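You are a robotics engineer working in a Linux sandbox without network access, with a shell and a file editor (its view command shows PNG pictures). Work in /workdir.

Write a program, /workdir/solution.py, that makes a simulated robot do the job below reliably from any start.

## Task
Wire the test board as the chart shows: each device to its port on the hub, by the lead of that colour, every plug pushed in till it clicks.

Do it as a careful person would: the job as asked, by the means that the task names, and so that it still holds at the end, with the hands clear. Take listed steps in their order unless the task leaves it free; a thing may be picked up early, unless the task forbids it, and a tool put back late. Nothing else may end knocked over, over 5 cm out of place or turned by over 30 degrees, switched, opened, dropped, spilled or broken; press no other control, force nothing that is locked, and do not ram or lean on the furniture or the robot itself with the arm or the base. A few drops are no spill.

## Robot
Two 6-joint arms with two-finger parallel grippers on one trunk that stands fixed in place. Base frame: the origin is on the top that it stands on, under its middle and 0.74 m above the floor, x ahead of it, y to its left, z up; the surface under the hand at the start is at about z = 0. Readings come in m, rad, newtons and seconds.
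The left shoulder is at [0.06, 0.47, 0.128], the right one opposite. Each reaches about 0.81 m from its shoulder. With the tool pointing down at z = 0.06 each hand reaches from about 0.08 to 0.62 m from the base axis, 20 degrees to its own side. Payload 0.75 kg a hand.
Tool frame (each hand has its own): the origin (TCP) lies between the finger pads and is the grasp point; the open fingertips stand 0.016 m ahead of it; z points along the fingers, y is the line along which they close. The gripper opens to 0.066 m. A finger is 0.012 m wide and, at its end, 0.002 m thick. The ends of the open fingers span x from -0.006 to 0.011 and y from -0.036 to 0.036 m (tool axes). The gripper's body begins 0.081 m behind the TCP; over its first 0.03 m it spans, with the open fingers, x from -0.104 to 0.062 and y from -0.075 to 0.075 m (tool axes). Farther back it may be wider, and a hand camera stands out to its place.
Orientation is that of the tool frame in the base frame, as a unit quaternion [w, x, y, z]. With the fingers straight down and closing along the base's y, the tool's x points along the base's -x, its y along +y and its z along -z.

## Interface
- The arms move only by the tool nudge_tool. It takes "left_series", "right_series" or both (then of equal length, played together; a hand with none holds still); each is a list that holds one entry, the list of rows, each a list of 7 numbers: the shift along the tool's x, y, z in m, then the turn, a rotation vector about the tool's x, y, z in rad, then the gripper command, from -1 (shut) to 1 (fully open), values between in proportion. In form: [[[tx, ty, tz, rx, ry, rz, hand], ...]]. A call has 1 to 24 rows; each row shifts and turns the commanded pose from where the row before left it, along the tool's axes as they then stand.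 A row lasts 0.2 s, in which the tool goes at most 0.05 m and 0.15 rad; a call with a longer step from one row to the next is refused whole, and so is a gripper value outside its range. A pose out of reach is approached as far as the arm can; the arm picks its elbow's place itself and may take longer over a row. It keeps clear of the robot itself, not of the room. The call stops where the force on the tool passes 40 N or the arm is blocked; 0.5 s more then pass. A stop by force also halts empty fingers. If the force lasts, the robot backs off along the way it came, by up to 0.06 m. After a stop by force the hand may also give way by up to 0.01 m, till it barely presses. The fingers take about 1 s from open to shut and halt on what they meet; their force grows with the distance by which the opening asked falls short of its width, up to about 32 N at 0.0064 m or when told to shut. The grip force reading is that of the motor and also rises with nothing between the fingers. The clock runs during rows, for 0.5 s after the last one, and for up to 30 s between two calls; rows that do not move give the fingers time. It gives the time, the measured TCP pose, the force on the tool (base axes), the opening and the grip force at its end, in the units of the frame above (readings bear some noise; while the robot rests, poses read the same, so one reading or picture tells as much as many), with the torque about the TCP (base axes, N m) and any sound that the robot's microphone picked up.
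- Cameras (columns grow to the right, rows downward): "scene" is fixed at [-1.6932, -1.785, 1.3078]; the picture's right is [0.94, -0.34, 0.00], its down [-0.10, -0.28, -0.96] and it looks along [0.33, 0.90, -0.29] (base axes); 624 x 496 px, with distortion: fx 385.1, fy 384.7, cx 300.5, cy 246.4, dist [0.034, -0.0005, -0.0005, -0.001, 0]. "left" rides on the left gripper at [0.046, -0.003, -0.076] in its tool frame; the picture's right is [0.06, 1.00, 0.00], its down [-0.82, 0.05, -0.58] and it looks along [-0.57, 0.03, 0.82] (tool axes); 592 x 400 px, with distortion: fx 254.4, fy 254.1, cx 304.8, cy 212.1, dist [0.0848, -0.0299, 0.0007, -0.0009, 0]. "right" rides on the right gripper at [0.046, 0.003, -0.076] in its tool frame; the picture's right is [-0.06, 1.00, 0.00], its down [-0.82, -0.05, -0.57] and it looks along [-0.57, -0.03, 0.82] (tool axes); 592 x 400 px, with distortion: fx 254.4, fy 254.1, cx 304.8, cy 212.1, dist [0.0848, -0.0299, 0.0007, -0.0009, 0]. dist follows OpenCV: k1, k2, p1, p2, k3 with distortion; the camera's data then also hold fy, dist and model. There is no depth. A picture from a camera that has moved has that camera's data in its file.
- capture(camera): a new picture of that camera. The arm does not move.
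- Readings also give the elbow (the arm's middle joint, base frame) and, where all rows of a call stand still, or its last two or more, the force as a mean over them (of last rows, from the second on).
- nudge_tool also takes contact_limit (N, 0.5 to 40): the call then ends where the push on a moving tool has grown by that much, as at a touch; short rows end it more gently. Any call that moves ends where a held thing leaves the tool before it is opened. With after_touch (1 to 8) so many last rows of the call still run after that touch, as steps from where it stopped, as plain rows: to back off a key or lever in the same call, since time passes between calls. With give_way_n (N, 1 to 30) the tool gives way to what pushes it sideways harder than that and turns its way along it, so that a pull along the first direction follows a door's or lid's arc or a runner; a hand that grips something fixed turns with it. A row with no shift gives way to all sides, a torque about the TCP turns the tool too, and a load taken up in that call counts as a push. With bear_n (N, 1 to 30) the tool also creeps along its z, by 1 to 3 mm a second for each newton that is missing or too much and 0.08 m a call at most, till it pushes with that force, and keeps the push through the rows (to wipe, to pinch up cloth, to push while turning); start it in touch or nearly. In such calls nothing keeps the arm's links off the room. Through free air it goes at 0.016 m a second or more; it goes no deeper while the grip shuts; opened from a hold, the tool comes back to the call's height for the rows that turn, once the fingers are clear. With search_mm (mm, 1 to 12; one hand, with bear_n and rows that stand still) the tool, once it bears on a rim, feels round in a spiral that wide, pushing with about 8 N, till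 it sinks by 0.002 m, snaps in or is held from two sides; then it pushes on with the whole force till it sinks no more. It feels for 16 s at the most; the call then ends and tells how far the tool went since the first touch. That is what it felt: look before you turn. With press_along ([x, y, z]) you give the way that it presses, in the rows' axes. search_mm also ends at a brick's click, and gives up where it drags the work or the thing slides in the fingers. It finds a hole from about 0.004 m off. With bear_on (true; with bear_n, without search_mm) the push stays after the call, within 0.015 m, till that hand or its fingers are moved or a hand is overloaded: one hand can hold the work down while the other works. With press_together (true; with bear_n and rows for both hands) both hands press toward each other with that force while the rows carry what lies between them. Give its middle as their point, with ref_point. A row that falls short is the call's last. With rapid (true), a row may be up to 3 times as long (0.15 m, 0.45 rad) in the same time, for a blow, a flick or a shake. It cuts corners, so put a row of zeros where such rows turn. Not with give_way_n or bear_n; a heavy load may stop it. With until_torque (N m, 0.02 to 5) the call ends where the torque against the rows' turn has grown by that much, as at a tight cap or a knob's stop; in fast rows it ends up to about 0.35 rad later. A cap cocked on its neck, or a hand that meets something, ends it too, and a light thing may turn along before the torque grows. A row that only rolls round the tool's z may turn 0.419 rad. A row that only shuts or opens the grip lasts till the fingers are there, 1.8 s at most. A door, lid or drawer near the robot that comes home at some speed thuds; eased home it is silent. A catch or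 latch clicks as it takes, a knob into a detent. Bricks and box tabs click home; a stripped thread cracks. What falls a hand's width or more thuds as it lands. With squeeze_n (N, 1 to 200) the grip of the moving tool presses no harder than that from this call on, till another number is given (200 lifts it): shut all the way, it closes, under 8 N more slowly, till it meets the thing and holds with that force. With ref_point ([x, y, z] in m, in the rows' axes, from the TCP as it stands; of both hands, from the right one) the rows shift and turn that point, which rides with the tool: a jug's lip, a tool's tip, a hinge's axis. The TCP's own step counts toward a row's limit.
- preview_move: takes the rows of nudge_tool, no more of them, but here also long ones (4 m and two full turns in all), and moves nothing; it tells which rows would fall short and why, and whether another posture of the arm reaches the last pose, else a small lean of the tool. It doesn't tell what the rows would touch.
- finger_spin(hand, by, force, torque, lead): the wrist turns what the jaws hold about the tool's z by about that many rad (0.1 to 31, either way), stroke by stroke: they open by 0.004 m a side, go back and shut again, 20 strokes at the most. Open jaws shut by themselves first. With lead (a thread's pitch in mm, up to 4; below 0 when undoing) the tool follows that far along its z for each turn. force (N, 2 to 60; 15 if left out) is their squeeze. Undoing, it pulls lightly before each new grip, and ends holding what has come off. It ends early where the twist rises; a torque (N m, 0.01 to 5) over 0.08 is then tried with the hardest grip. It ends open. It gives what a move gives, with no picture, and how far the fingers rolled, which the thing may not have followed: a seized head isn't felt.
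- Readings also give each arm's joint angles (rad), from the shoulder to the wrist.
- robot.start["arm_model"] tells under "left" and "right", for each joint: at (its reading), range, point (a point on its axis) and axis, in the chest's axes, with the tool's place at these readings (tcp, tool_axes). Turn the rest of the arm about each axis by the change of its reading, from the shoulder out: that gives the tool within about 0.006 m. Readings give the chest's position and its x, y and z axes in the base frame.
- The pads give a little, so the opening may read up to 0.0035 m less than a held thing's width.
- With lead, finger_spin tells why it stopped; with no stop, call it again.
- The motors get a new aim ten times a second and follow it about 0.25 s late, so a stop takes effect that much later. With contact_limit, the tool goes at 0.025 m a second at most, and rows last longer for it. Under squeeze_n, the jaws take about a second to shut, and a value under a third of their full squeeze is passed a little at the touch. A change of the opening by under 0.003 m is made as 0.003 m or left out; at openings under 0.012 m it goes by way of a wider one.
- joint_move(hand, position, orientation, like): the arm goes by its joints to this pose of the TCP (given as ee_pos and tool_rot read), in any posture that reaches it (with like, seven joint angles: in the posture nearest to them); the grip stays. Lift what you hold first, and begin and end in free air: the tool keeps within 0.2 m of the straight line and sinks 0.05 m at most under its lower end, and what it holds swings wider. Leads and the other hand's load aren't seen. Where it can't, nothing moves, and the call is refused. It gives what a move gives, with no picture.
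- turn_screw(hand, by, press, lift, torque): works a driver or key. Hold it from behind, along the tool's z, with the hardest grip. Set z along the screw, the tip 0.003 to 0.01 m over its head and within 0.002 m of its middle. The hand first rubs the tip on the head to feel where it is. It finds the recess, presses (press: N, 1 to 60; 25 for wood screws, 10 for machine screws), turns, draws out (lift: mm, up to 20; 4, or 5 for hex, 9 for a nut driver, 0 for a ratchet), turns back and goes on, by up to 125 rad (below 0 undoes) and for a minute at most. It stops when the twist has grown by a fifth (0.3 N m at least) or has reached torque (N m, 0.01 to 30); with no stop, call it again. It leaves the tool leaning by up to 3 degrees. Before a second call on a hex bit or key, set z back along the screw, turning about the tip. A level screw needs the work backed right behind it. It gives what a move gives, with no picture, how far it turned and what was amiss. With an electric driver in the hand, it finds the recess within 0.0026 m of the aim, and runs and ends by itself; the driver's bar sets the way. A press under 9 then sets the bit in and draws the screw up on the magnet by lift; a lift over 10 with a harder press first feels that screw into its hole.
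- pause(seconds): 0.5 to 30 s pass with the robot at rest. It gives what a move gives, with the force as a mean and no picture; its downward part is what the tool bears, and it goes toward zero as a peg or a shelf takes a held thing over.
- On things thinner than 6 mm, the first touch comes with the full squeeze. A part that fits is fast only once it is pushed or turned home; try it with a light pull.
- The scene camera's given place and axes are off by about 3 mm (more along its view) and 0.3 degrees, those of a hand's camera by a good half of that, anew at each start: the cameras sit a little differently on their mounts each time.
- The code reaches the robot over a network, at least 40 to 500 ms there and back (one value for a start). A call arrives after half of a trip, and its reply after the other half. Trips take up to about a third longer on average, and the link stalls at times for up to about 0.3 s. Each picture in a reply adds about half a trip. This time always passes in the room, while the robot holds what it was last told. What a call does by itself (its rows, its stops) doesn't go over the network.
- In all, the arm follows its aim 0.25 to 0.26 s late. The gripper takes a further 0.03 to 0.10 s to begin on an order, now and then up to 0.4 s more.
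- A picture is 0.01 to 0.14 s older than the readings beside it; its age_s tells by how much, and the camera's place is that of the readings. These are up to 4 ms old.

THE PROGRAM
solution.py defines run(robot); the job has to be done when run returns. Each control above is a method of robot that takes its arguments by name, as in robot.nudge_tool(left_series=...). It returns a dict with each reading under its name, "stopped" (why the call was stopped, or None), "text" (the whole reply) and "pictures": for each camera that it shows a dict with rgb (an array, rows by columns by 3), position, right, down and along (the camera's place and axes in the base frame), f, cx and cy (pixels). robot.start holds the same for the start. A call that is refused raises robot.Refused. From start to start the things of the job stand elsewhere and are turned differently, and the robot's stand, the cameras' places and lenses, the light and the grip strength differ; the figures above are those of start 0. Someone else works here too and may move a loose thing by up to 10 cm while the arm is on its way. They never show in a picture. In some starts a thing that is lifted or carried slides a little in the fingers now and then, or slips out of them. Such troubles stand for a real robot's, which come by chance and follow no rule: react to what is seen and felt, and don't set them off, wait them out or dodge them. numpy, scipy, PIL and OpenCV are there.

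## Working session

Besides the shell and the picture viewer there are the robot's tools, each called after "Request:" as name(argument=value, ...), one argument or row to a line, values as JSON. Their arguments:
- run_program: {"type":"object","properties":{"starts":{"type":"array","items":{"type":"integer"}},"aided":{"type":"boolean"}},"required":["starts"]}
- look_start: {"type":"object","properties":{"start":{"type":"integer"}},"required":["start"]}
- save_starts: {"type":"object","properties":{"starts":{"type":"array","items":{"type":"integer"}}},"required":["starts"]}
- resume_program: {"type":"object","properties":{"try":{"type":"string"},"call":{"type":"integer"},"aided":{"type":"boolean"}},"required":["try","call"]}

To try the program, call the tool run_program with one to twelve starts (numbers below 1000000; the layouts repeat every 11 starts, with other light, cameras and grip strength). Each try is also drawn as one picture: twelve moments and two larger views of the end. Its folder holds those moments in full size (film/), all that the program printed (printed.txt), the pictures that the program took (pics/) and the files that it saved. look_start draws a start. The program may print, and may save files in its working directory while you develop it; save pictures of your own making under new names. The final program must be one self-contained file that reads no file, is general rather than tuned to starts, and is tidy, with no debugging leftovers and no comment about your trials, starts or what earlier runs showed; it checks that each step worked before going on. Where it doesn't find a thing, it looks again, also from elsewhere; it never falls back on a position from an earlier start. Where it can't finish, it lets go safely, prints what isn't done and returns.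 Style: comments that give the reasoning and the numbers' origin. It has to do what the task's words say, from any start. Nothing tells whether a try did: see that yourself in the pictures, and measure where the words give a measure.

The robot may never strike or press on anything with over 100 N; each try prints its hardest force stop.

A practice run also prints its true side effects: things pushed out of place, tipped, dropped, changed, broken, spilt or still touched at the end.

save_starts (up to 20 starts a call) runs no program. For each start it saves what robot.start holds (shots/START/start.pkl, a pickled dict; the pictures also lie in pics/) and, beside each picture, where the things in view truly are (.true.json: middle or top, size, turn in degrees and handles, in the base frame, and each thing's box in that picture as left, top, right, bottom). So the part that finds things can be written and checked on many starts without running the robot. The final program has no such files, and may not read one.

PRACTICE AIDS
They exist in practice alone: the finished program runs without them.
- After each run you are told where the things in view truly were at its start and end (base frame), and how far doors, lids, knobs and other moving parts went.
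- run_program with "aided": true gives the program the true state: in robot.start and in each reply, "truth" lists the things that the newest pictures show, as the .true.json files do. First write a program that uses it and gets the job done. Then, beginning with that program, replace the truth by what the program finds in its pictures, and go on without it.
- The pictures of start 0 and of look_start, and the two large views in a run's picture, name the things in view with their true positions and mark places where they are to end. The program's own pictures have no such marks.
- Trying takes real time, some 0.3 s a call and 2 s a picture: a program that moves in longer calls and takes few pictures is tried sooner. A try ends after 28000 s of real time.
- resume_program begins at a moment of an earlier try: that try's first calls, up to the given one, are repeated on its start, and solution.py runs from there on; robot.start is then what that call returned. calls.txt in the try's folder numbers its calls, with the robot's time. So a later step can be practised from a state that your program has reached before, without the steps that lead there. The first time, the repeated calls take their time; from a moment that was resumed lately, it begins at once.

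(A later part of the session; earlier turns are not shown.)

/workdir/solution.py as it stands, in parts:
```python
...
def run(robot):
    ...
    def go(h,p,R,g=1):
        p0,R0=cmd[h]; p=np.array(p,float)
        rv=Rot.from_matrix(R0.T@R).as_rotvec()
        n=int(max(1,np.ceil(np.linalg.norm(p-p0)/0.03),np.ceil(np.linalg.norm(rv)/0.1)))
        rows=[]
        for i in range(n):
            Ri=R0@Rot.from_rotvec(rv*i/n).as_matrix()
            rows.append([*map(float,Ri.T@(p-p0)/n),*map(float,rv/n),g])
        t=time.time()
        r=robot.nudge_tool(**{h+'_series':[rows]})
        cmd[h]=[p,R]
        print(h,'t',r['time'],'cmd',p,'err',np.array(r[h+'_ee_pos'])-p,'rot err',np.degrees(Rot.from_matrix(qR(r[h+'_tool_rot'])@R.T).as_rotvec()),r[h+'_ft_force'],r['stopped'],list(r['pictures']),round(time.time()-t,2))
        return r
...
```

Request:
run_program(
  starts=[0],
  aided=true,
)

```text
start 0: the program crashed; ended at 2 s after 2 calls; force stops 0; side effects: none; picture: runs/003_start0/film.png
truly, at the start (base frame, m): red lead middle [0.204, 0.331, 0.003]; red plug middle [0.302, 0.359, 0.007], turned -91.0 degrees; red plug middle [0.3, 0.297, 0.007], turned -91.0 degrees; yellow plug middle [0.194, 0.136, 0.007], turned -77.0 degrees; blue lead middle [0.206, 0.113, 0.003]; blue plug middle [0.299, 0.17, 0.007], turned -97.0 degrees; blue plug middle [0.292, 0.108, 0.007], turned -97.0 degrees; purple lead middle [0.117, -0.026, 0.003]; purple plug middle [0.219, -0.042, 0.007], turned -116.0 degrees; white lead middle [0.205, -0.144, 0.003]; white plug middle [0.284, -0.072, 0.007], turned -77.0 degrees; white plug middle [0.298, -0.132, 0.007], turned -77.0 degrees; orange plug middle [0.262, -0.329, 0.007], turned -111.0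 degrees; orange plug middle [0.24, -0.387, 0.007], turned -111.0 degrees; wiring chart middle [0.577, -0.059, 0.133], turned -88.0 degrees
truly, at the end (base frame, m): red lead middle [0.204, 0.331, 0.003]; red plug middle [0.302, 0.359, 0.007], turned -91.0 degrees; red plug middle [0.3, 0.297, 0.007], turned -91.0 degrees; yellow lead middle [0.091, 0.145, 0.003]; yellow plug middle [0.18, 0.197, 0.007], turned -77.0 degrees; yellow plug middle [0.194, 0.136, 0.007], turned -77.0 degrees; blue lead middle [0.206, 0.113, 0.003]; blue plug middle [0.299, 0.17, 0.007], turned -97.0 degrees; blue plug middle [0.292, 0.108, 0.007], turned -97.0 degrees; purple lead middle [0.117, -0.026, 0.003]; purple plug middle [0.219, -0.042, 0.007], turned -116.0 degrees; white lead middle [0.205, -0.144, 0.003]; white plug middle [0.284, -0.072, 0.007], turned -77.0 degrees; white plug middle [0.298, -0.132, 0.007], turned -77.0 degrees; orange plug middle [0.262, -0.329, 0.007], turned -111.0 degrees; orange plug middle [0.24, -0.387, 0.007], turned -111.0 degrees
/workdir/runs/003_start0 ['Refused', 'start']
left t 1.7 cmd [0.22 0.19 0.2 ] err [ 0.0025 -0.0006 -0.0004] rot err [0.1146 0.     0.1146] [4.4, -5.3, 1.8] None [] 1.99
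time: 1.7
left_ee_pos: [0.2225, 0.1894, 0.1996]
left_tool_rot: [0.0, -0.001, 1.0, 0.001]
left_ft_force: [4.4, -5.3, 1.8]
left_ft_torque: [0.01, 0.04, -0.11]
left_finger_gap: 0.0659
left_grasp_force: 0.0
left_joint angles: [1.045, -0.11, 0.0, 1.791, 0.0, 1.463, 1.045]
left_elbow: [0.073, 0.4469, 0.433]
right_ee_pos: [0.3305, -0.1219, 0.2408]
right_tool_rot: [-0.006, -0.004, 1.0, -0.007]
right_ft_force: [1.1, 3.3, 2.4]
right_ft_torque: [-0.09, 0.05, -0.02]
right_finger_gap: 0.0659
right_grasp_force: 0.1
right_joint angles: [0.909, 0.309, 0.0, 1.112, 0.002, 1.738, 0.901]
right_elbow: [0.151, -0.3529, 0.3962]
left joints allow a turn about the tool's z of: [4.014, -1.92]
chest position: [-0.0002, -0.0001, 0.128]
chest axes: [[1.0, 0.0, 0.0], [0.0, 1.0, 0.0], [0.0, 0.0, 1.0]]
Traceback (most recent call last):
  File "solution.py", line 28, in run
    r=go('left',[0.22,0.19,0.2],down(0)); print(r['text']); r=cap('left'); print(r['text'])
                                                              ~~~^^^^^^^^
  File "solution.py", line 27, in cap
    r=robot.capture(camera=h); log.append(r); print('cap',r['time'],r[h+'_ee_pos'],round(time.time()-t,2)); return r
                                                          ~^^^^^^^^
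KeyError: 'time'
```

```bash
cd /workdir; python3 - <<'EOF'
s=open('solution.py').read()
s=s.replace("r=robot.capture(camera=h); log.append(r); print('cap',r['time'],r[h+'_ee_pos'],round(time.time()-t,2)); return r","r=robot.capture(camera=h); r['last']=last[0]; log.append(r); print('cap',list(r),round(time.time()-t,2)); return r")
s=s.replace("    log=[]\n","    log=[]; last=[None]\n").replace("        cmd[h]=[p,R]\n","        cmd[h]=[p,R]; last[0]=r\n")
open('solution.py','w').write(s)
EOF
```

```text
(no output)
```

Request:
run_program(
  starts=[0],
  aided=true,
)

```text
start 0: the program ran to its end; ended at 50 s after 61 calls; force stops 0; side effects: none; picture: runs/004_start0/film.png
truly, at the start (base frame, m): red lead middle [0.204, 0.331, 0.003]; red plug middle [0.302, 0.359, 0.007], turned -91.0 degrees; red plug middle [0.3, 0.297, 0.007], turned -91.0 degrees; yellow plug middle [0.194, 0.136, 0.007], turned -77.0 degrees; blue lead middle [0.206, 0.113, 0.003]; blue plug middle [0.299, 0.17, 0.007], turned -97.0 degrees; blue plug middle [0.292, 0.108, 0.007], turned -97.0 degrees; purple lead middle [0.117, -0.026, 0.003]; purple plug middle [0.219, -0.042, 0.007], turned -116.0 degrees; white lead middle [0.205, -0.144, 0.003]; white plug middle [0.284, -0.072, 0.007], turned -77.0 degrees; white plug middle [0.298, -0.132, 0.007], turned -77.0 degrees; orange plug middle [0.262, -0.329, 0.007], turned -111.0 degrees; orange plug middle [0.24, -0.387, 0.007], turned -111.0 degrees; wiring chart middle [0.577, -0.059, 0.133], turned -88.0 degrees
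truly, at the end (base frame, m): red lead middle [0.204, 0.331, 0.003]; red plug middle [0.302, 0.359, 0.007], turned -91.0 degrees; red plug middle [0.3, 0.297, 0.007], turned -91.0 degrees; yellow lead middle [0.091, 0.145, 0.003]; yellow plug middle [0.18, 0.197, 0.007], turned -77.0 degrees; yellow plug middle [0.194, 0.136, 0.007], turned -77.0 degrees; blue lead middle [0.206, 0.113, 0.003]; blue plug middle [0.299, 0.17, 0.007], turned -97.0 degrees; blue plug middle [0.292, 0.108, 0.007], turned -97.0 degrees; purple lead middle [0.117, -0.026, 0.003]; white lead middle [0.205, -0.144, 0.003]; white plug middle [0.284, -0.072, 0.007], turned -77.0 degrees; white plug middle [0.298, -0.132, 0.007], turned -77.0 degrees; wiring chart middle [0.577, -0.059, 0.133], turned -88.0 degrees
.048  0.06 ] err [ 0.0015  0.0006 -0.0024] rot err [-0.3916  0.1219 -0.2645] [1.9, 7.2, 0.0] None [] 0.65
right t 36.1 cmd [ 0.32  -0.049  0.06 ] err [ 0.0013  0.0016 -0.0029] rot err [-0.3231  0.1219 -0.1176] [2.0, 7.6, -0.1] None [] 0.67
right t 36.9 cmd [ 0.32 -0.05  0.06] err [ 0.0009  0.0014 -0.0042] rot err [-0.617   0.2297  0.0194] [2.0, 7.9, -1.7] None [] 1.05
right t 37.7 cmd [ 0.32  -0.05   0.061] err [ 0.0009  0.0013 -0.0052] rot err [-0.617   0.2297  0.0194] [3.6, 7.6, -2.2] None [] 0.94
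right t 38.5 cmd [ 0.32  -0.05   0.062] err [ 0.0009  0.0012 -0.0059] rot err [-0.5093  0.2297  0.0586] [2.2, 7.9, -2.6] None [] 0.9
right t 39.3 cmd [ 0.32  -0.05   0.063] err [ 0.0009  0.001  -0.0058] rot err [-0.5776  0.1219 -0.0883] [1.9, 7.2, -3.7] None [] 1.05
right t 40.1 cmd [ 0.32  -0.05   0.064] err [ 0.001   0.0004 -0.0051] rot err [-0.5384  0.1219 -0.196 ] [2.7, 6.3, -3.1] None [] 1.3
right t 40.9 cmd [ 0.32  -0.05   0.065] err [ 0.0009 -0.0001 -0.0061] rot err [-0.6853  0.1219 -0.1275] [2.2, 4.6, -3.3] None [] 0.71
right t 41.7 cmd [ 0.32  -0.05   0.066] err [ 0.0007 -0.0002 -0.0057] rot err [-0.6461  0.1219 -0.2352] [2.8, 5.3, -4.0] None [] 0.86
right t 42.5 cmd [ 0.32  -0.05   0.067] err [ 0.0007 -0.0005 -0.0056] rot err [-0.6853  0.1219 -0.1275] [1.1, 5.1, -3.1] None [] 0.67
right t 43.3 cmd [ 0.32  -0.05   0.068] err [ 0.0007 -0.0005 -0.0065] rot err [-0.7245  0.1219 -0.0198] [0.7, 3.5, -2.9] None [] 0.63
right t 44.1 cmd [ 0.32  -0.05   0.067] err [ 0.0007 -0.0002 -0.0054] rot err [-0.6855  0.2297 -0.1275] [1.9, 7.4, -2.4] None [] 0.6
right t 44.9 cmd [ 0.32  -0.05   0.066] err [ 0.0006  0.     -0.0044] rot err [-0.617   0.2297  0.0194] [1.3, 5.2, -1.2] None [] 0.82
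right t 45.8 cmd [ 0.32  -0.05   0.065] err [ 0.0007 -0.0002 -0.0035] rot err [-0.5776  0.1219 -0.0883] [2.8, 8.2, -1.5] None [] 1.42
right t 46.5 cmd [ 0.32  -0.05   0.064] err [ 0.0007  0.     -0.0025] rot err [-0.4699  0.1219 -0.0491] [1.1, 4.2, -0.4] None [] 0.94
right t 47.4 cmd [ 0.32  -0.05   0.063] err [ 0.0006 -0.0001 -0.0018] rot err [-0.323   0.0142 -0.1175] [1.8, 7.1, -0.7] None [] 0.91
right t 48.1 cmd [ 0.32  -0.05   0.062] err [ 0.0007  0.     -0.0008] rot err [-0.323   0.0142 -0.1175] [2.0, 2.0, 0.7] None [] 0.85
right t 49.0 cmd [ 0.32  -0.05   0.061] err [0.0007 0.0003 0.0002] rot err [-0.1077  0.0142 -0.0392] [1.0, 2.1, 0.4] None [] 0.53
right t 49.8 cmd [ 0.32 -0.05  0.06] err [0.0009 0.0007 0.0014] rot err [-0.1077  0.0142 -0.0392] [0.5, 1.0, 0.2] None [] 0.64
```

```bash
cd /workdir; cat runs/004_start0/printed.txt | tail -n +22 | cut -c1-170; ls runs/004_start0 runs/004_start0/pics; python3 -c "
import pickle,cv2,numpy as np
L=pickle.load(open('runs/004_start0/log.pkl','rb'))
ims=[list(r['pictures'].values())[0]['rgb'][::-1,::-1,::-1] for r in L]
ims+= [ims[0]*0]*(16-len(ims))
cv2.imwrite('v/a.png',np.vstack([np.hstack(ims[i:i+2]) for i in range(0,8,2)]))
cv2.imwrite('v/b.png',np.vstack([np.hstack(ims[i:i+2]) for i in range(8,14,2)]))
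"
```

```text
chest axes: [[1.0, 0.0, 0.0], [0.0, 1.0, 0.0], [0.0, 0.0, 1.0]]
cap ['stopped', 'text', 'taken', 'truth', 'pictures', 'last'] 1.18
taken
right t 3.4 cmd [ 0.22 -0.19  0.2 ] err [ 0.0022  0.0029 -0.0009] rot err [ 0.      0.1146 -0.1146] [3.9, 5.4, 2.3] None [] 1.44
cap ['stopped', 'text', 'taken', 'truth', 'pictures', 'last'] 1.03
left t 5.0 cmd [0.25 0.2  0.12] err [0.001  0.0016 0.0023] rot err [-0.1526 -0.0359  0.2058] [2.5, -3.7, 2.0] None [] 1.08
cap ['stopped', 'text', 'taken', 'truth', 'pictures', 'last'] 0.99
left t 6.3 cmd [0.3  0.2  0.07] err [-0.0006 -0.0014  0.0057] rot err [-0.6344 -0.0178 -0.2886] [0.7, -1.6, 2.5] None [] 1.6
cap ['stopped', 'text', 'taken', 'truth', 'pictures', 'last'] 0.93
left t 7.7 cmd [0.3  0.28 0.07] err [-0.0008 -0.0019 -0.0008] rot err [-0.2808  0.2036  0.1621] [2.4, -5.3, 0.0] None [] 1.37
cap ['stopped', 'text', 'taken', 'truth', 'pictures', 'last'] 1.01
left t 9.9 cmd [0.3  0.1  0.07] err [ 0.0033  0.005  -0.0004] rot err [ 0.3322 -0.2689  0.089 ] [-1.9, 6.9, 0.4] None [] 1.73
cap ['stopped', 'text', 'taken', 'truth', 'pictures', 'last'] 1.0
left t 11.2 cmd [0.32 0.05 0.06] err [0.0001 0.0035 0.0004] rot err [0.362  0.2686 0.0099] [-3.8, 9.3, 3.4] None [] 0.82
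cap ['stopped', 'text', 'taken', 'truth', 'pictures', 'last'] 1.3
left t 13.7 cmd [0.22 0.25 0.2 ] err [ 0.0001 -0.0008  0.0012] rot err [-0.2292 -0.6875  0.4584] [3.1, -5.2, 2.5] None [] 2.78
cap ['stopped', 'text', 'taken', 'truth', 'pictures', 'last'] 0.98
right t 15.3 cmd [ 0.25 -0.2   0.12] err [0.0006 0.0036 0.004 ] rot err [ 0.6243 -0.1687 -0.2392] [1.4, 0.2, 3.1] None [] 1.13
cap ['stopped', 'text', 'taken', 'truth', 'pictures', 'last'] 1.07
right t 16.7 cmd [ 0.3  -0.2   0.07] err [-0.0005  0.0044  0.0054] rot err [ 1.0551 -0.1285  0.0455] [0.2, 2.3, 2.4] None [] 1.6
cap ['stopped', 'text', 'taken', 'truth', 'pictures', 'last'] 1.46
right t 18.1 cmd [ 0.3  -0.28  0.07] err [-0.0014  0.0057  0.0015] rot err [ 0.6426 -0.2689 -0.1838] [1.8, 4.8, -0.5] None [] 1.29
cap ['stopped', 'text', 'taken', 'truth', 'pictures', 'last'] 0.93
right t 20.2 cmd [ 0.3  -0.1   0.07] err [ 0.     -0.0045  0.0027] rot err [ 0.1997 -0.2689 -0.3025] [-2.4, -5.9, 0.4] None [] 1.37
cap ['stopped', 'text', 'taken', 'truth', 'pictures', 'last'] 0.96
right t 21.4 cmd [ 0.32 -0.05  0.06] err [-0.0002 -0.0051 -0.0014] rot err [ 0.1176  0.3764 -0.323 ] [-2.3, -7.2, 0.8] None [] 0.81
cap ['stopped', 'text', 'taken', 'truth', 'pictures', 'last'] 0.94
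right t 23.0 cmd [ 0.32 -0.05  0.06] err [ 0.0018 -0.0031  0.    ] rot err [ 0.2644 -0.2403 -0.3915] [-1.6, -6.3, 0.5] None [] 1.67
right t 23.8 cmd [ 0.32 -0.05  0.06] err [ 0.0018 -0.003   0.    ] rot err [ 0.2644 -0.2403 -0.3915] [-0.3, -6.4, 2.0] None [] 1.29
cap ['stopped', 'text', 'taken', 'truth', 'pictures', 'last'] 0.86
right t 24.8 cmd [ 0.32  -0.049  0.06 ] err [ 0.0018 -0.0041  0.0001] rot err [ 0.2644 -0.2403 -0.3915] [-1.2, -7.0, 0.9] None [] 0.86
right t 25.7 cmd [ 0.32  -0.048  0.06 ] err [ 0.0019 -0.0043  0.0008] rot err [ 0.1568 -0.2403 -0.4307] [-1.7, -7.9, -0.1] None [] 0.7
right t 26.5 cmd [ 0.32  -0.047  0.06 ] err [ 0.0019 -0.0043  0.001 ] rot err [ 0.1568 -0.1327 -0.4309] [-2.1, -8.7, -0.4] None [] 0.74
right t 27.3 cmd [ 0.32  -0.046  0.06 ] err [ 0.002  -0.0046 -0.0003] rot err [ 0.0099 -0.1327 -0.3623] [-1.9, -8.8, 0.7] None [] 0.62
right t 28.1 cmd [ 0.32  -0.045  0.06 ] err [ 0.0019 -0.0039 -0.0005] rot err [ 0.0491 -0.1327 -0.4701] [-2.4, -9.1, 0.1] None [] 0.65
right t 28.9 cmd [ 0.32  -0.044  0.06 ] err [ 0.0024 -0.0035  0.0003] rot err [ 0.0491 -0.1327 -0.4701] [-2.6, -8.3, -0.2] None [] 1.45
right t 29.7 cmd [ 0.32  -0.043  0.06 ] err [ 0.0025 -0.0035  0.0004] rot err [ 0.0491 -0.1327 -0.4701] [-2.5, -9.1, 1.1] None [] 0.6
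right t 30.5 cmd [ 0.32  -0.042  0.06 ] err [ 0.003  -0.0031  0.001 ] rot err [ 0.0883 -0.1327 -0.5778] [-2.2, -8.5, 0.0] None [] 0.84
right t 31.3 cmd [ 0.32  -0.043  0.06 ] err [ 0.0029 -0.0019  0.001 ] rot err [ 0.0883 -0.1327 -0.5778] [-1.4, -6.2, 0.9] None [] 0.83
right t 32.1 cmd [ 0.32  -0.044  0.06 ] err [ 0.0029 -0.0008  0.0011] rot err [ 0.0883 -0.1327 -0.5778] [-1.1, -1.2, 0.3] None [] 0.59
right t 32.9 cmd [ 0.32  -0.045  0.06 ] err [0.0028 0.0004 0.001 ] rot err [ 0.0491 -0.1327 -0.4701] [0.9, 1.2, 0.0] None [] 0.93
right t 33.7 cmd [ 0.32  -0.046  0.06 ] err [0.0029 0.0014 0.0012] rot err [ 0.1568 -0.1327 -0.4309] [1.1, 3.3, 0.6] None [] 0.67
right t 34.5 cmd [ 0.32  -0.047  0.06 ] err [ 0.002   0.0007 -0.0009] rot err [-0.1369  0.0142 -0.2937] [2.6, 5.9, -0.7] None [] 1.49
right t 35.3 cmd [ 0.32  -0.048  0.06 ] err [ 0.0015  0.0006 -0.0024] rot err [-0.3916  0.1219 -0.2645] [1.9, 7.2, 0.0] None [] 0.65
right t 36.1 cmd [ 0.32  -0.049  0.06 ] err [ 0.0013  0.0016 -0.0029] rot err [-0.3231  0.1219 -0.1176] [2.0, 7.6, -0.1] None [] 0.67
right t 36.9 cmd [ 0.32 -0.05  0.06] err [ 0.0009  0.0014 -0.0042] rot err [-0.617   0.2297  0.0194] [2.0, 7.9, -1.7] None [] 1.05
right t 37.7 cmd [ 0.32  -0.05   0.061] err [ 0.0009  0.0013 -0.0052] rot err [-0.617   0.2297  0.0194] [3.6, 7.6, -2.2] None [] 0.94
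right t 38.5 cmd [ 0.32  -0.05   0.062] err [ 0.0009  0.0012 -0.0059] rot err [-0.5093  0.2297  0.0586] [2.2, 7.9, -2.6] None [] 0.9
right t 39.3 cmd [ 0.32  -0.05   0.063] err [ 0.0009  0.001  -0.0058] rot err [-0.5776  0.1219 -0.0883] [1.9, 7.2, -3.7] None [] 1.05
right t 40.1 cmd [ 0.32  -0.05   0.064] err [ 0.001   0.0004 -0.0051] rot err [-0.5384  0.1219 -0.196 ] [2.7, 6.3, -3.1] None [] 1.3
right t 40.9 cmd [ 0.32  -0.05   0.065] err [ 0.0009 -0.0001 -0.0061] rot err [-0.6853  0.1219 -0.1275] [2.2, 4.6, -3.3] None [] 0.71
right t 41.7 cmd [ 0.32  -0.05   0.066] err [ 0.0007 -0.0002 -0.0057] rot err [-0.6461  0.1219 -0.2352] [2.8, 5.3, -4.0] None [] 0.86
right t 42.5 cmd [ 0.32  -0.05   0.067] err [ 0.0007 -0.0005 -0.0056] rot err [-0.6853  0.1219 -0.1275] [1.1, 5.1, -3.1] None [] 0.67
right t 43.3 cmd [ 0.32  -0.05   0.068] err [ 0.0007 -0.0005 -0.0065] rot err [-0.7245  0.1219 -0.0198] [0.7, 3.5, -2.9] None [] 0.63
right t 44.1 cmd [ 0.32  -0.05   0.067] err [ 0.0007 -0.0002 -0.0054] rot err [-0.6855  0.2297 -0.1275] [1.9, 7.4, -2.4] None [] 0.6
right t 44.9 cmd [ 0.32  -0.05   0.066] err [ 0.0006  0.     -0.0044] rot err [-0.617   0.2297  0.0194] [1.3, 5.2, -1.2] None [] 0.82
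right t 45.8 cmd [ 0.32  -0.05   0.065] err [ 0.0007 -0.0002 -0.0035] rot err [-0.5776  0.1219 -0.0883] [2.8, 8.2, -1.5] None [] 1.42
right t 46.5 cmd [ 0.32  -0.05   0.064] err [ 0.0007  0.     -0.0025] rot err [-0.4699  0.1219 -0.0491] [1.1, 4.2, -0.4] None [] 0.94
right t 47.4 cmd [ 0.32  -0.05   0.063] err [ 0.0006 -0.0001 -0.0018] rot err [-0.323   0.0142 -0.1175] [1.8, 7.1, -0.7] None [] 0.91
right t 48.1 cmd [ 0.32  -0.05   0.062] err [ 0.0007  0.     -0.0008] rot err [-0.323   0.0142 -0.1175] [2.0, 2.0, 0.7] None [] 0.85
right t 49.0 cmd [ 0.32  -0.05   0.061] err [0.0007 0.0003 0.0002] rot err [-0.1077  0.0142 -0.0392] [1.0, 2.1, 0.4] None [] 0.53
right t 49.8 cmd [ 0.32 -0.05  0.06] err [0.0009 0.0007 0.0014] rot err [-0.1077  0.0142 -0.0392] [0.5, 1.0, 0.2] None [] 0.64
runs/004_start0:
calls.txt
film
film.png
log.pkl
pics
printed.txt
solution.py

runs/004_start0/pics:
000_left.json
000_left.png
000_right.json
000_right.png
000_scene.json
000_scene.png
002_left.json
002_left.png
004_right.json
004_right.png
006_left.json
006_left.png
009_left.json
009_left.png
011_left.json
011_left.png
013_left.json
013_left.png
016_left.json
016_left.png
018_left.json
018_left.png
020_right.json
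020_right.png
023_right.json
023_right.png
025_right.json
025_right.png
027_right.json
027_right.png
029_right.json
029_right.png
033_right.json
033_right.png
```

View /workdir/v/a.png

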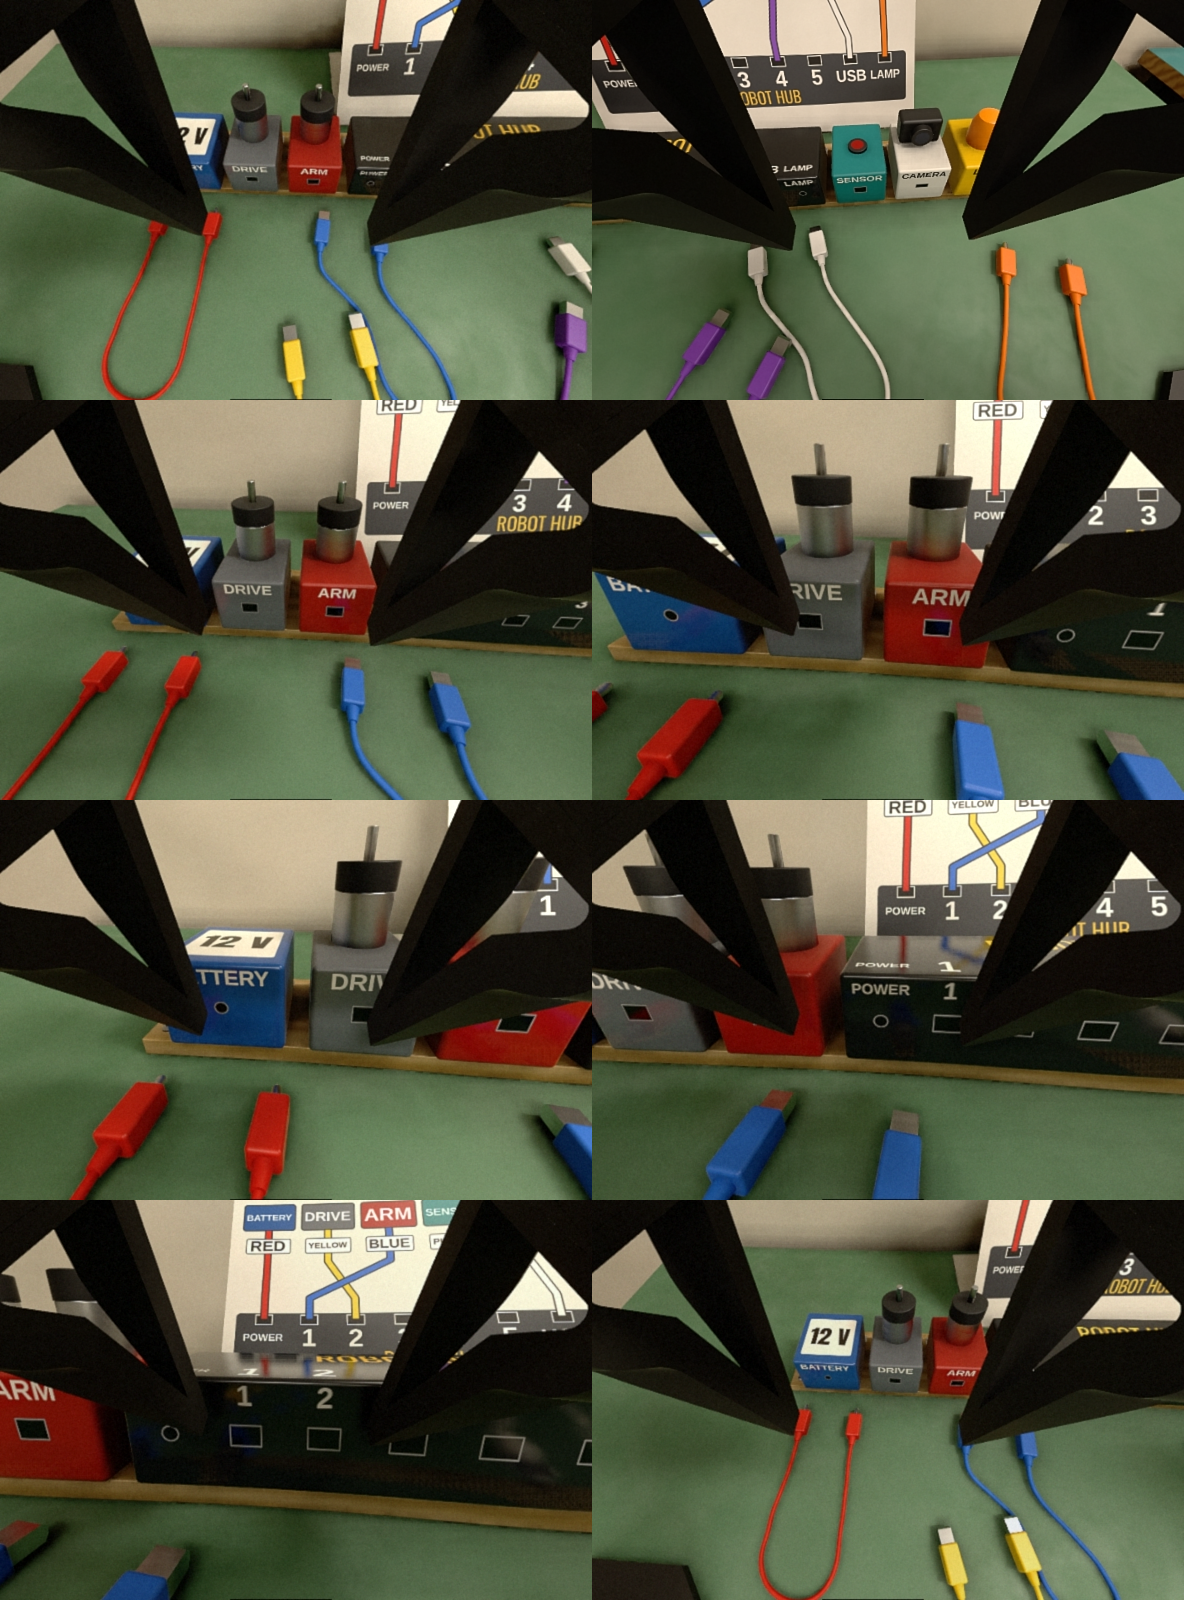

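View /workdir/v/b.png

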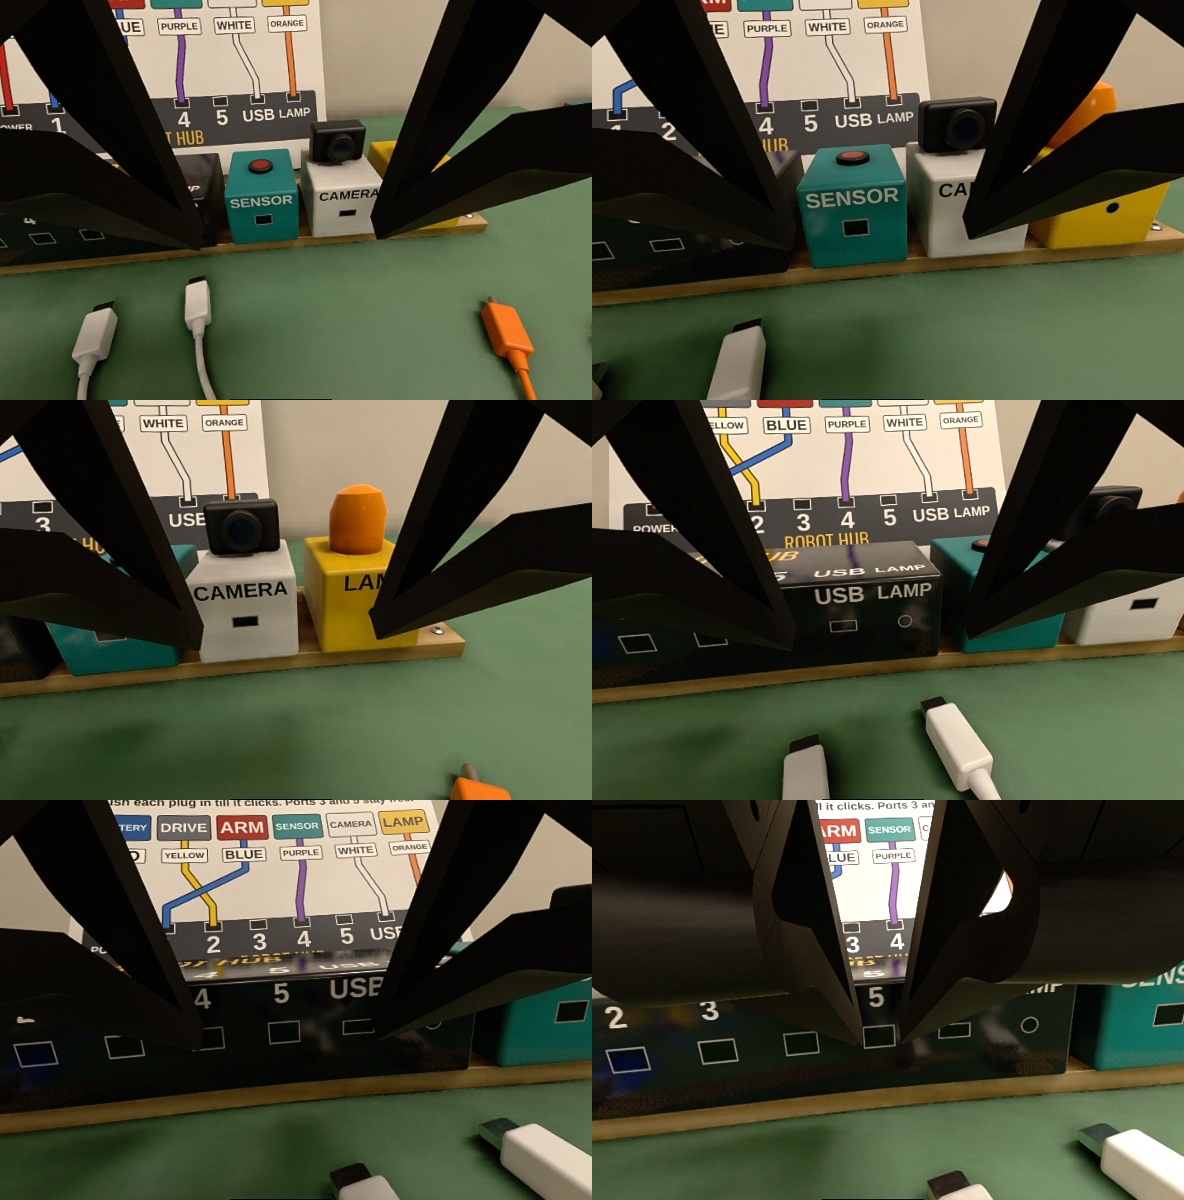

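```bash
cd /workdir; python3 -c "
import pickle,cv2,numpy as np
L=pickle.load(open('runs/004_start0/log.pkl','rb'))
ims=[list(r['pictures'].values())[0]['rgb'][::-1,::-1,::-1] for r in L]
def z(im,x,y,w,h,k=4): 
    c=cv2.resize(im[y:y+h,x:x+w],None,fx=k,fy=k,interpolation=cv2.INTER_CUBIC)
    return (255*(c/255.)**0.6).astype(np.uint8)
cv2.imwrite('v/a.png',np.vstack([z(ims[6],100,160,300,130),z(ims[13],160,180,300,130),z(ims[4],130,150,300,130)]))
cv2.imwrite('v/b.png',np.vstack([z(ims[5],90,270,300,130),z(ims[11],160,270,300,130),z(ims[4],60,260,300,130)]))
print(L[6]['truth'], L[6]['taken'],L[6]['pictures']['left']['age_s'])
"
```

```text
[{'name': 'blue lead', 'centre': [0.206, 0.113, 0.003], 'corners': [[0.148, 0.097, 0.002], [0.158, 0.068, 0.002], [0.269, 0.111, 0.007], [0.277, 0.172, 0.007]], 'top_z': 0.007}, {'name': 'blue plug', 'centre': [0.299, 0.17, 0.007], 'size': [0.015, 0.014, 0.05], 'yaw': -97.0, 'tilt': 90, 'foot_top_z': [0.0, 0.014]}, {'name': 'blue plug', 'centre': [0.292, 0.108, 0.007], 'size': [0.015, 0.014, 0.05], 'yaw': -97.0, 'tilt': 90, 'foot_top_z': [0.0, 0.014]}, {'name': 'purple lead', 'centre': [0.117, -0.026, 0.003], 'corners': [[0.06, -0.024, 0.002], [0.171, -0.088, 0.007], [0.199, -0.032, 0.007], [0.085, 0.018, 0.002]], 'top_z': 0.007}, {'name': 'purple plug', 'centre': [0.219, -0.042, 0.007], 'size': [0.015, 0.014, 0.05], 'yaw': -116.0, 'tilt': 90, 'foot_top_z': [0.0, 0.014]}, {'name': 'purple plug', 'centre': [0.192, -0.098, 0.007], 'size': [0.015, 0.014, 0.05], 'yaw': -116.0, 'tilt': 90, 'foot_top_z': [0.0, 0.014]}, {'name': 'white lead', 'centre': [0.205, -0.144, 0.003], 'corners': [[0.148, -0.164, 0.002], [0.163, -0.193, 0.002], [0.277, -0.137, 0.007], [0.263, -0.076, 0.007]], 'top_z': 0.007}, {'name': 'white plug', 'centre': [0.284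, -0.072, 0.007], 'size': [0.015, 0.014, 0.046], 'yaw': -77.0, 'tilt': 90, 'foot_top_z': [0.0, 0.014]}, {'name': 'white plug', 'centre': [0.298, -0.132, 0.007], 'size': [0.015, 0.014, 0.046], 'yaw': -77.0, 'tilt': 90, 'foot_top_z': [0.0, 0.014]}, {'name': 'orange lead', 'centre': [0.16, -0.324, 0.003], 'corners': [[0.103, -0.328, 0.002], [0.22, -0.38, 0.007], [0.242, -0.322, 0.007], [0.124, -0.283, 0.002]], 'top_z': 0.007}, {'name': 'orange plug', 'centre': [0.262, -0.329, 0.007], 'size': [0.015, 0.014, 0.046], 'yaw': -111.0, 'tilt': 90, 'foot_top_z': [0.0, 0.014]}, {'name': 'orange plug', 'centre': [0.24, -0.387, 0.007], 'size': [0.015, 0.014, 0.046], 'yaw': -111.0, 'tilt': 90, 'foot_top_z': [0.0, 0.014]}, {'name': 'wiring chart', 'centre': [0.577, -0.059, 0.133], 'size': [0.42, 0.193, 0.265], 'yaw': -88.0, 'tilt': 0, 'foot_top_z': [0.0, 0.265]}]  0.039
```

View /workdir/v/a.png

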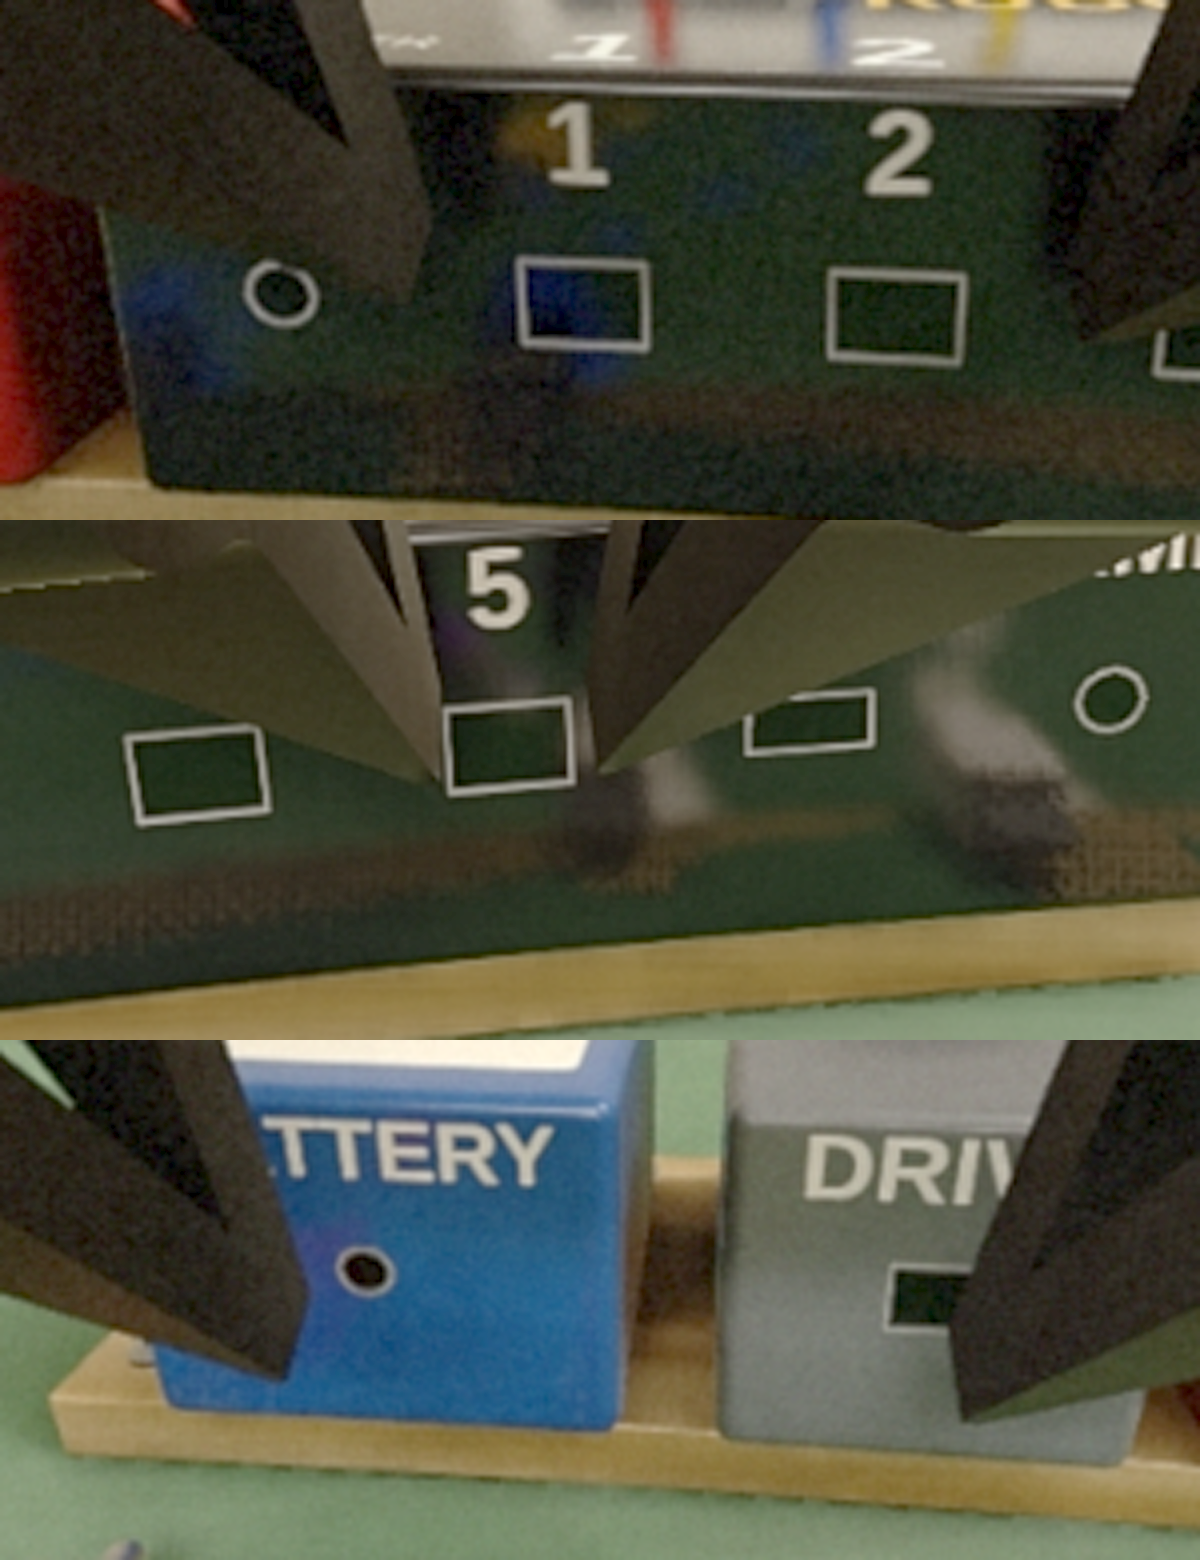

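View /workdir/v/b.png

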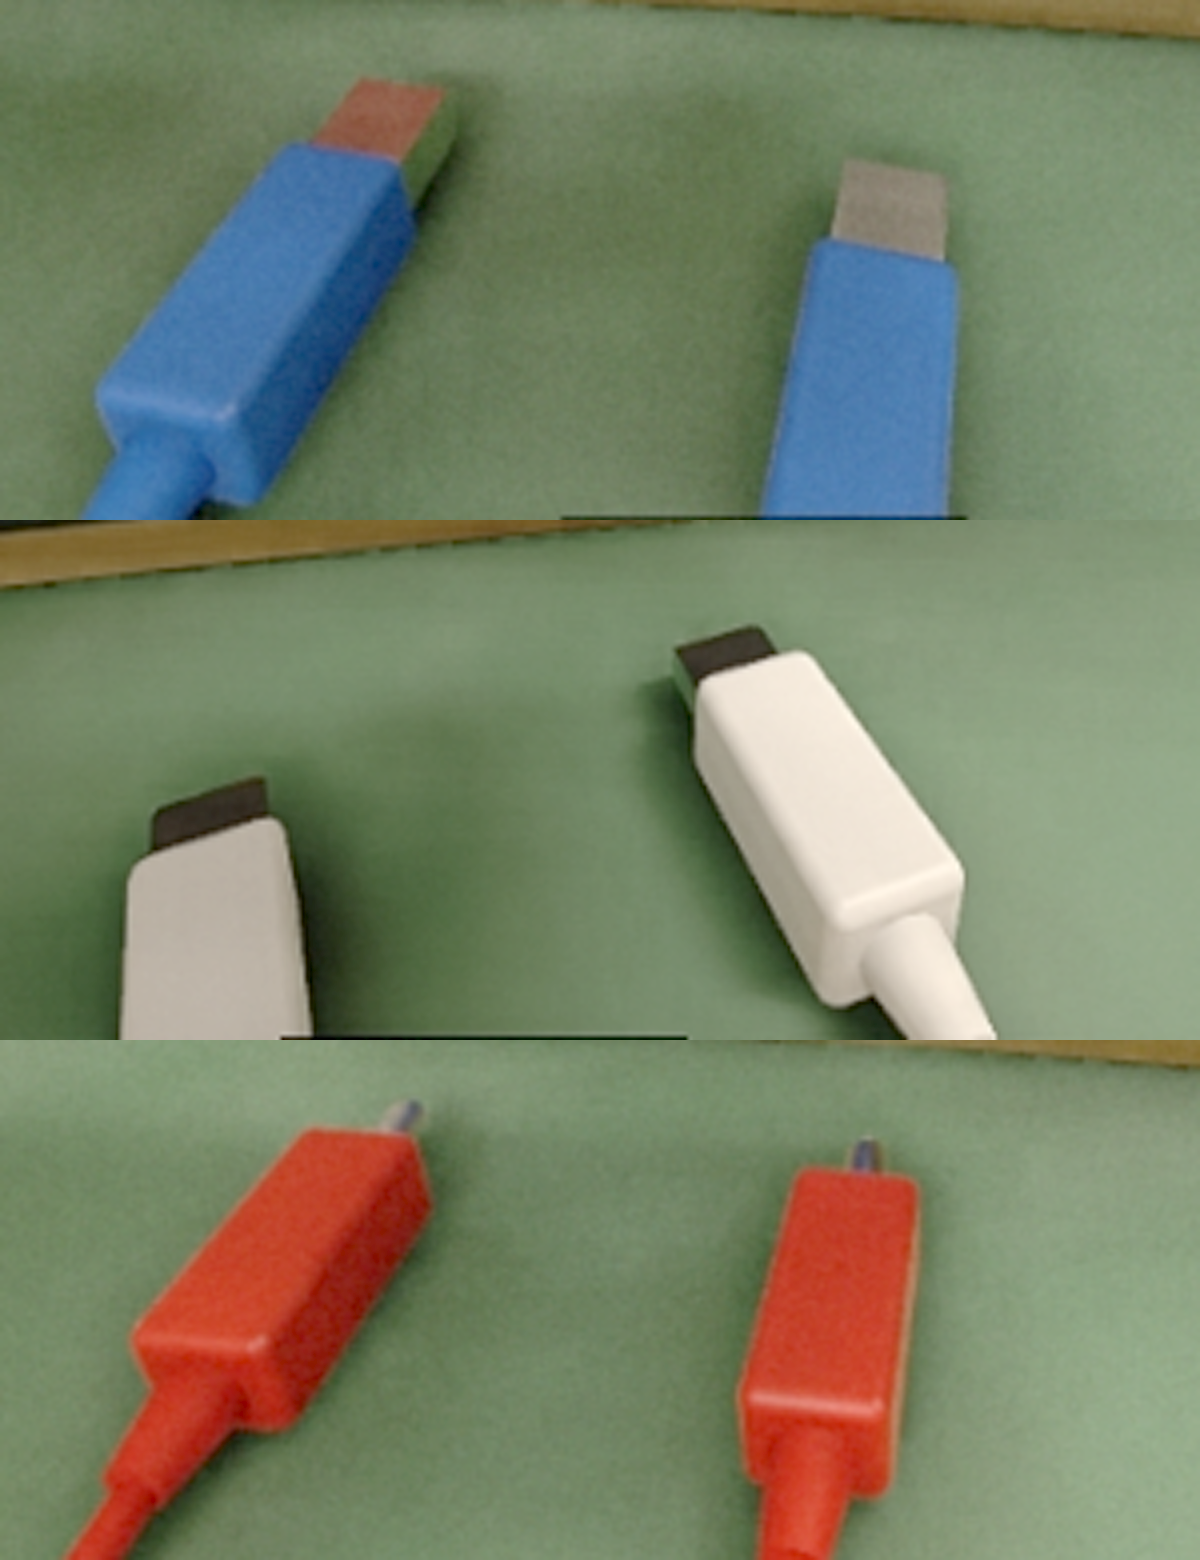

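```bash
cd /workdir; cat > dev.py <<'EOF'
import numpy as np, pickle, time, os
from scipy.spatial.transform import Rotation as Rot
np.set_printoptions(precision=4, suppress=True, linewidth=170)
def qR(q): return Rot.from_quat([q[1],q[2],q[3],q[0]]).as_matrix()
def down(pitch=0,yaw=0,roll=0):
    return Rot.from_euler('ZXY',[yaw,roll,-pitch],degrees=True).as_matrix()@np.diag([-1.,1,-1])
class D:
    def __init__(s,robot):
        s.r=robot; st=robot.start; s.last=st; s.log=[]; s.mv=[]
        s.cmd={h:[np.array(st[h+'_ee_pos']),qR(st[h+'_tool_rot'])] for h in ('left','right')}
        s.g={'left':1,'right':1}
    def rows(s,h,p,R,g,n):
        p0,R0=s.cmd[h]; p=np.array(p,float); rv=Rot.from_matrix(R0.T@R).as_rotvec()
        rows=[]
        for i in range(n):
            Ri=R0@Rot.from_rotvec(rv*i/n).as_matrix()
            rows.append([*map(float,Ri.T@(p-p0)/n),*map(float,rv/n),g])
        s.cmd[h]=[p,R]
        return rows
    def go(s,tg,hold=1,quiet=False,step=0.03,**kw):
        n=1
        for h,(p,R) in tg.items():
            p0,R0=s.cmd[h]
            n=int(max(n,np.ceil(np.linalg.norm(p-p0)/step),np.ceil(Rot.from_matrix(R0.T@R).magnitude()/0.1)))
        a={h+'_series':[s.rows(h,p,R,s.g[h],n)+[[0,0,0,0,0,0,s.g[h]]]*hold] for h,(p,R) in tg.items()}
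        r=s.r.nudge_tool(**a,**kw); s.last=r
        s.mv.append(({h:[x.copy() for x in v] for h,v in s.cmd.items()},{k:v for k,v in r.items() if k not in('pictures','truth')}))
        if not quiet:
          for h,(p,R) in tg.items():
            print(h,'t',r['time'],'cmd',np.array(p),'err',1000*(np.array(r[h+'_ee_pos'])-p),'rot',np.round(np.degrees(Rot.from_matrix(qR(r[h+'_tool_rot'])@R.T).as_rotvec()),2),r[h+'_ft_force'],r['stopped'])
        return r
    def cap(s,h):
        r=s.r.capture(camera=h); e=dict(hand=h,pic=r['pictures'][h],last={k:v for k,v in s.last.items() if k not in ('pictures',)},truth=r.get('truth'),cmd=[x.copy() for x in s.cmd[h]] if h in s.cmd else None)
        s.log.append(e); return e
    def save(s):
        pickle.dump(dict(log=s.log,mv=s.mv,start=s.r.start),open('log.pkl','wb'))
EOF
cat > solution.py <<'EOF'
import sys; sys.path.insert(0,'/workdir')
from dev import *
def run(robot):
    d=D(robot); rng=np.random.default_rng(0)
    A=np.array
    d.go({'left':(A([.22,.25,.2]),down(0)),'right':(A([.22,-.25,.2]),down(0))},quiet=True)
    for h,o,sg in (('left','right',1),('right','left',-1)):
        d.go({o:(A([.22,-sg*.34,.2]),down(0))},quiet=True)
        for y in (0.32,0.25,0.18,0.11,0.04,-0.03):
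            for x,z,pi in ((0.22,0.16,10),(0.29,0.10,25),(0.31,0.06,38),(0.33,0.065,15),(0.30,0.14,40)):
                yaw=rng.uniform(-25,25); 
                d.go({h:(A([x,sg*y,z]),down(pi,yaw,rng.uniform(-8,8)))},quiet=True,hold=2); d.cap(h)
        d.go({h:(A([.22,sg*.25,.2]),down(0))},quiet=True)
    d.save()
EOF
```

```text
(no output)
```

Request:
run_program(
  starts=[0],
  aided=true,
)

```text
start 0: the program ran to its end; ended at 147 s after 125 calls; force stops 0; side effects: none; picture: runs/005_start0/film.png
truly, at the start (base frame, m): red lead middle [0.204, 0.331, 0.003]; red plug middle [0.302, 0.359, 0.007], turned -91.0 degrees; red plug middle [0.3, 0.297, 0.007], turned -91.0 degrees; yellow plug middle [0.194, 0.136, 0.007], turned -77.0 degrees; blue lead middle [0.206, 0.113, 0.003]; blue plug middle [0.299, 0.17, 0.007], turned -97.0 degrees; blue plug middle [0.292, 0.108, 0.007], turned -97.0 degrees; purple lead middle [0.117, -0.026, 0.003]; purple plug middle [0.219, -0.042, 0.007], turned -116.0 degrees; white lead middle [0.205, -0.144, 0.003]; white plug middle [0.284, -0.072, 0.007], turned -77.0 degrees; white plug middle [0.298, -0.132, 0.007], turned -77.0 degrees; orange plug middle [0.262, -0.329, 0.007], turned -111.0 degrees; orange plug middle [0.24, -0.387, 0.007], turned -111.0 degrees; wiring chart middle [0.577, -0.059, 0.133], turned -88.0 degrees
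truly, at the end (base frame, m): blue lead middle [0.206, 0.113, 0.003]; purple lead middle [0.117, -0.026, 0.003]; purple plug middle [0.219, -0.042, 0.007], turned -116.0 degrees; purple plug middle [0.192, -0.098, 0.007], turned -116.0 degrees; white lead middle [0.205, -0.144, 0.003]; white plug middle [0.284, -0.072, 0.007], turned -77.0 degrees; white plug middle [0.298, -0.132, 0.007], turned -77.0 degrees; orange lead middle [0.16, -0.324, 0.003]; orange plug middle [0.262, -0.329, 0.007], turned -111.0 degrees; orange plug middle [0.24, -0.387, 0.007], turned -111.0 degrees; wiring chart middle [0.577, -0.059, 0.133], turned -88.0 degrees
```

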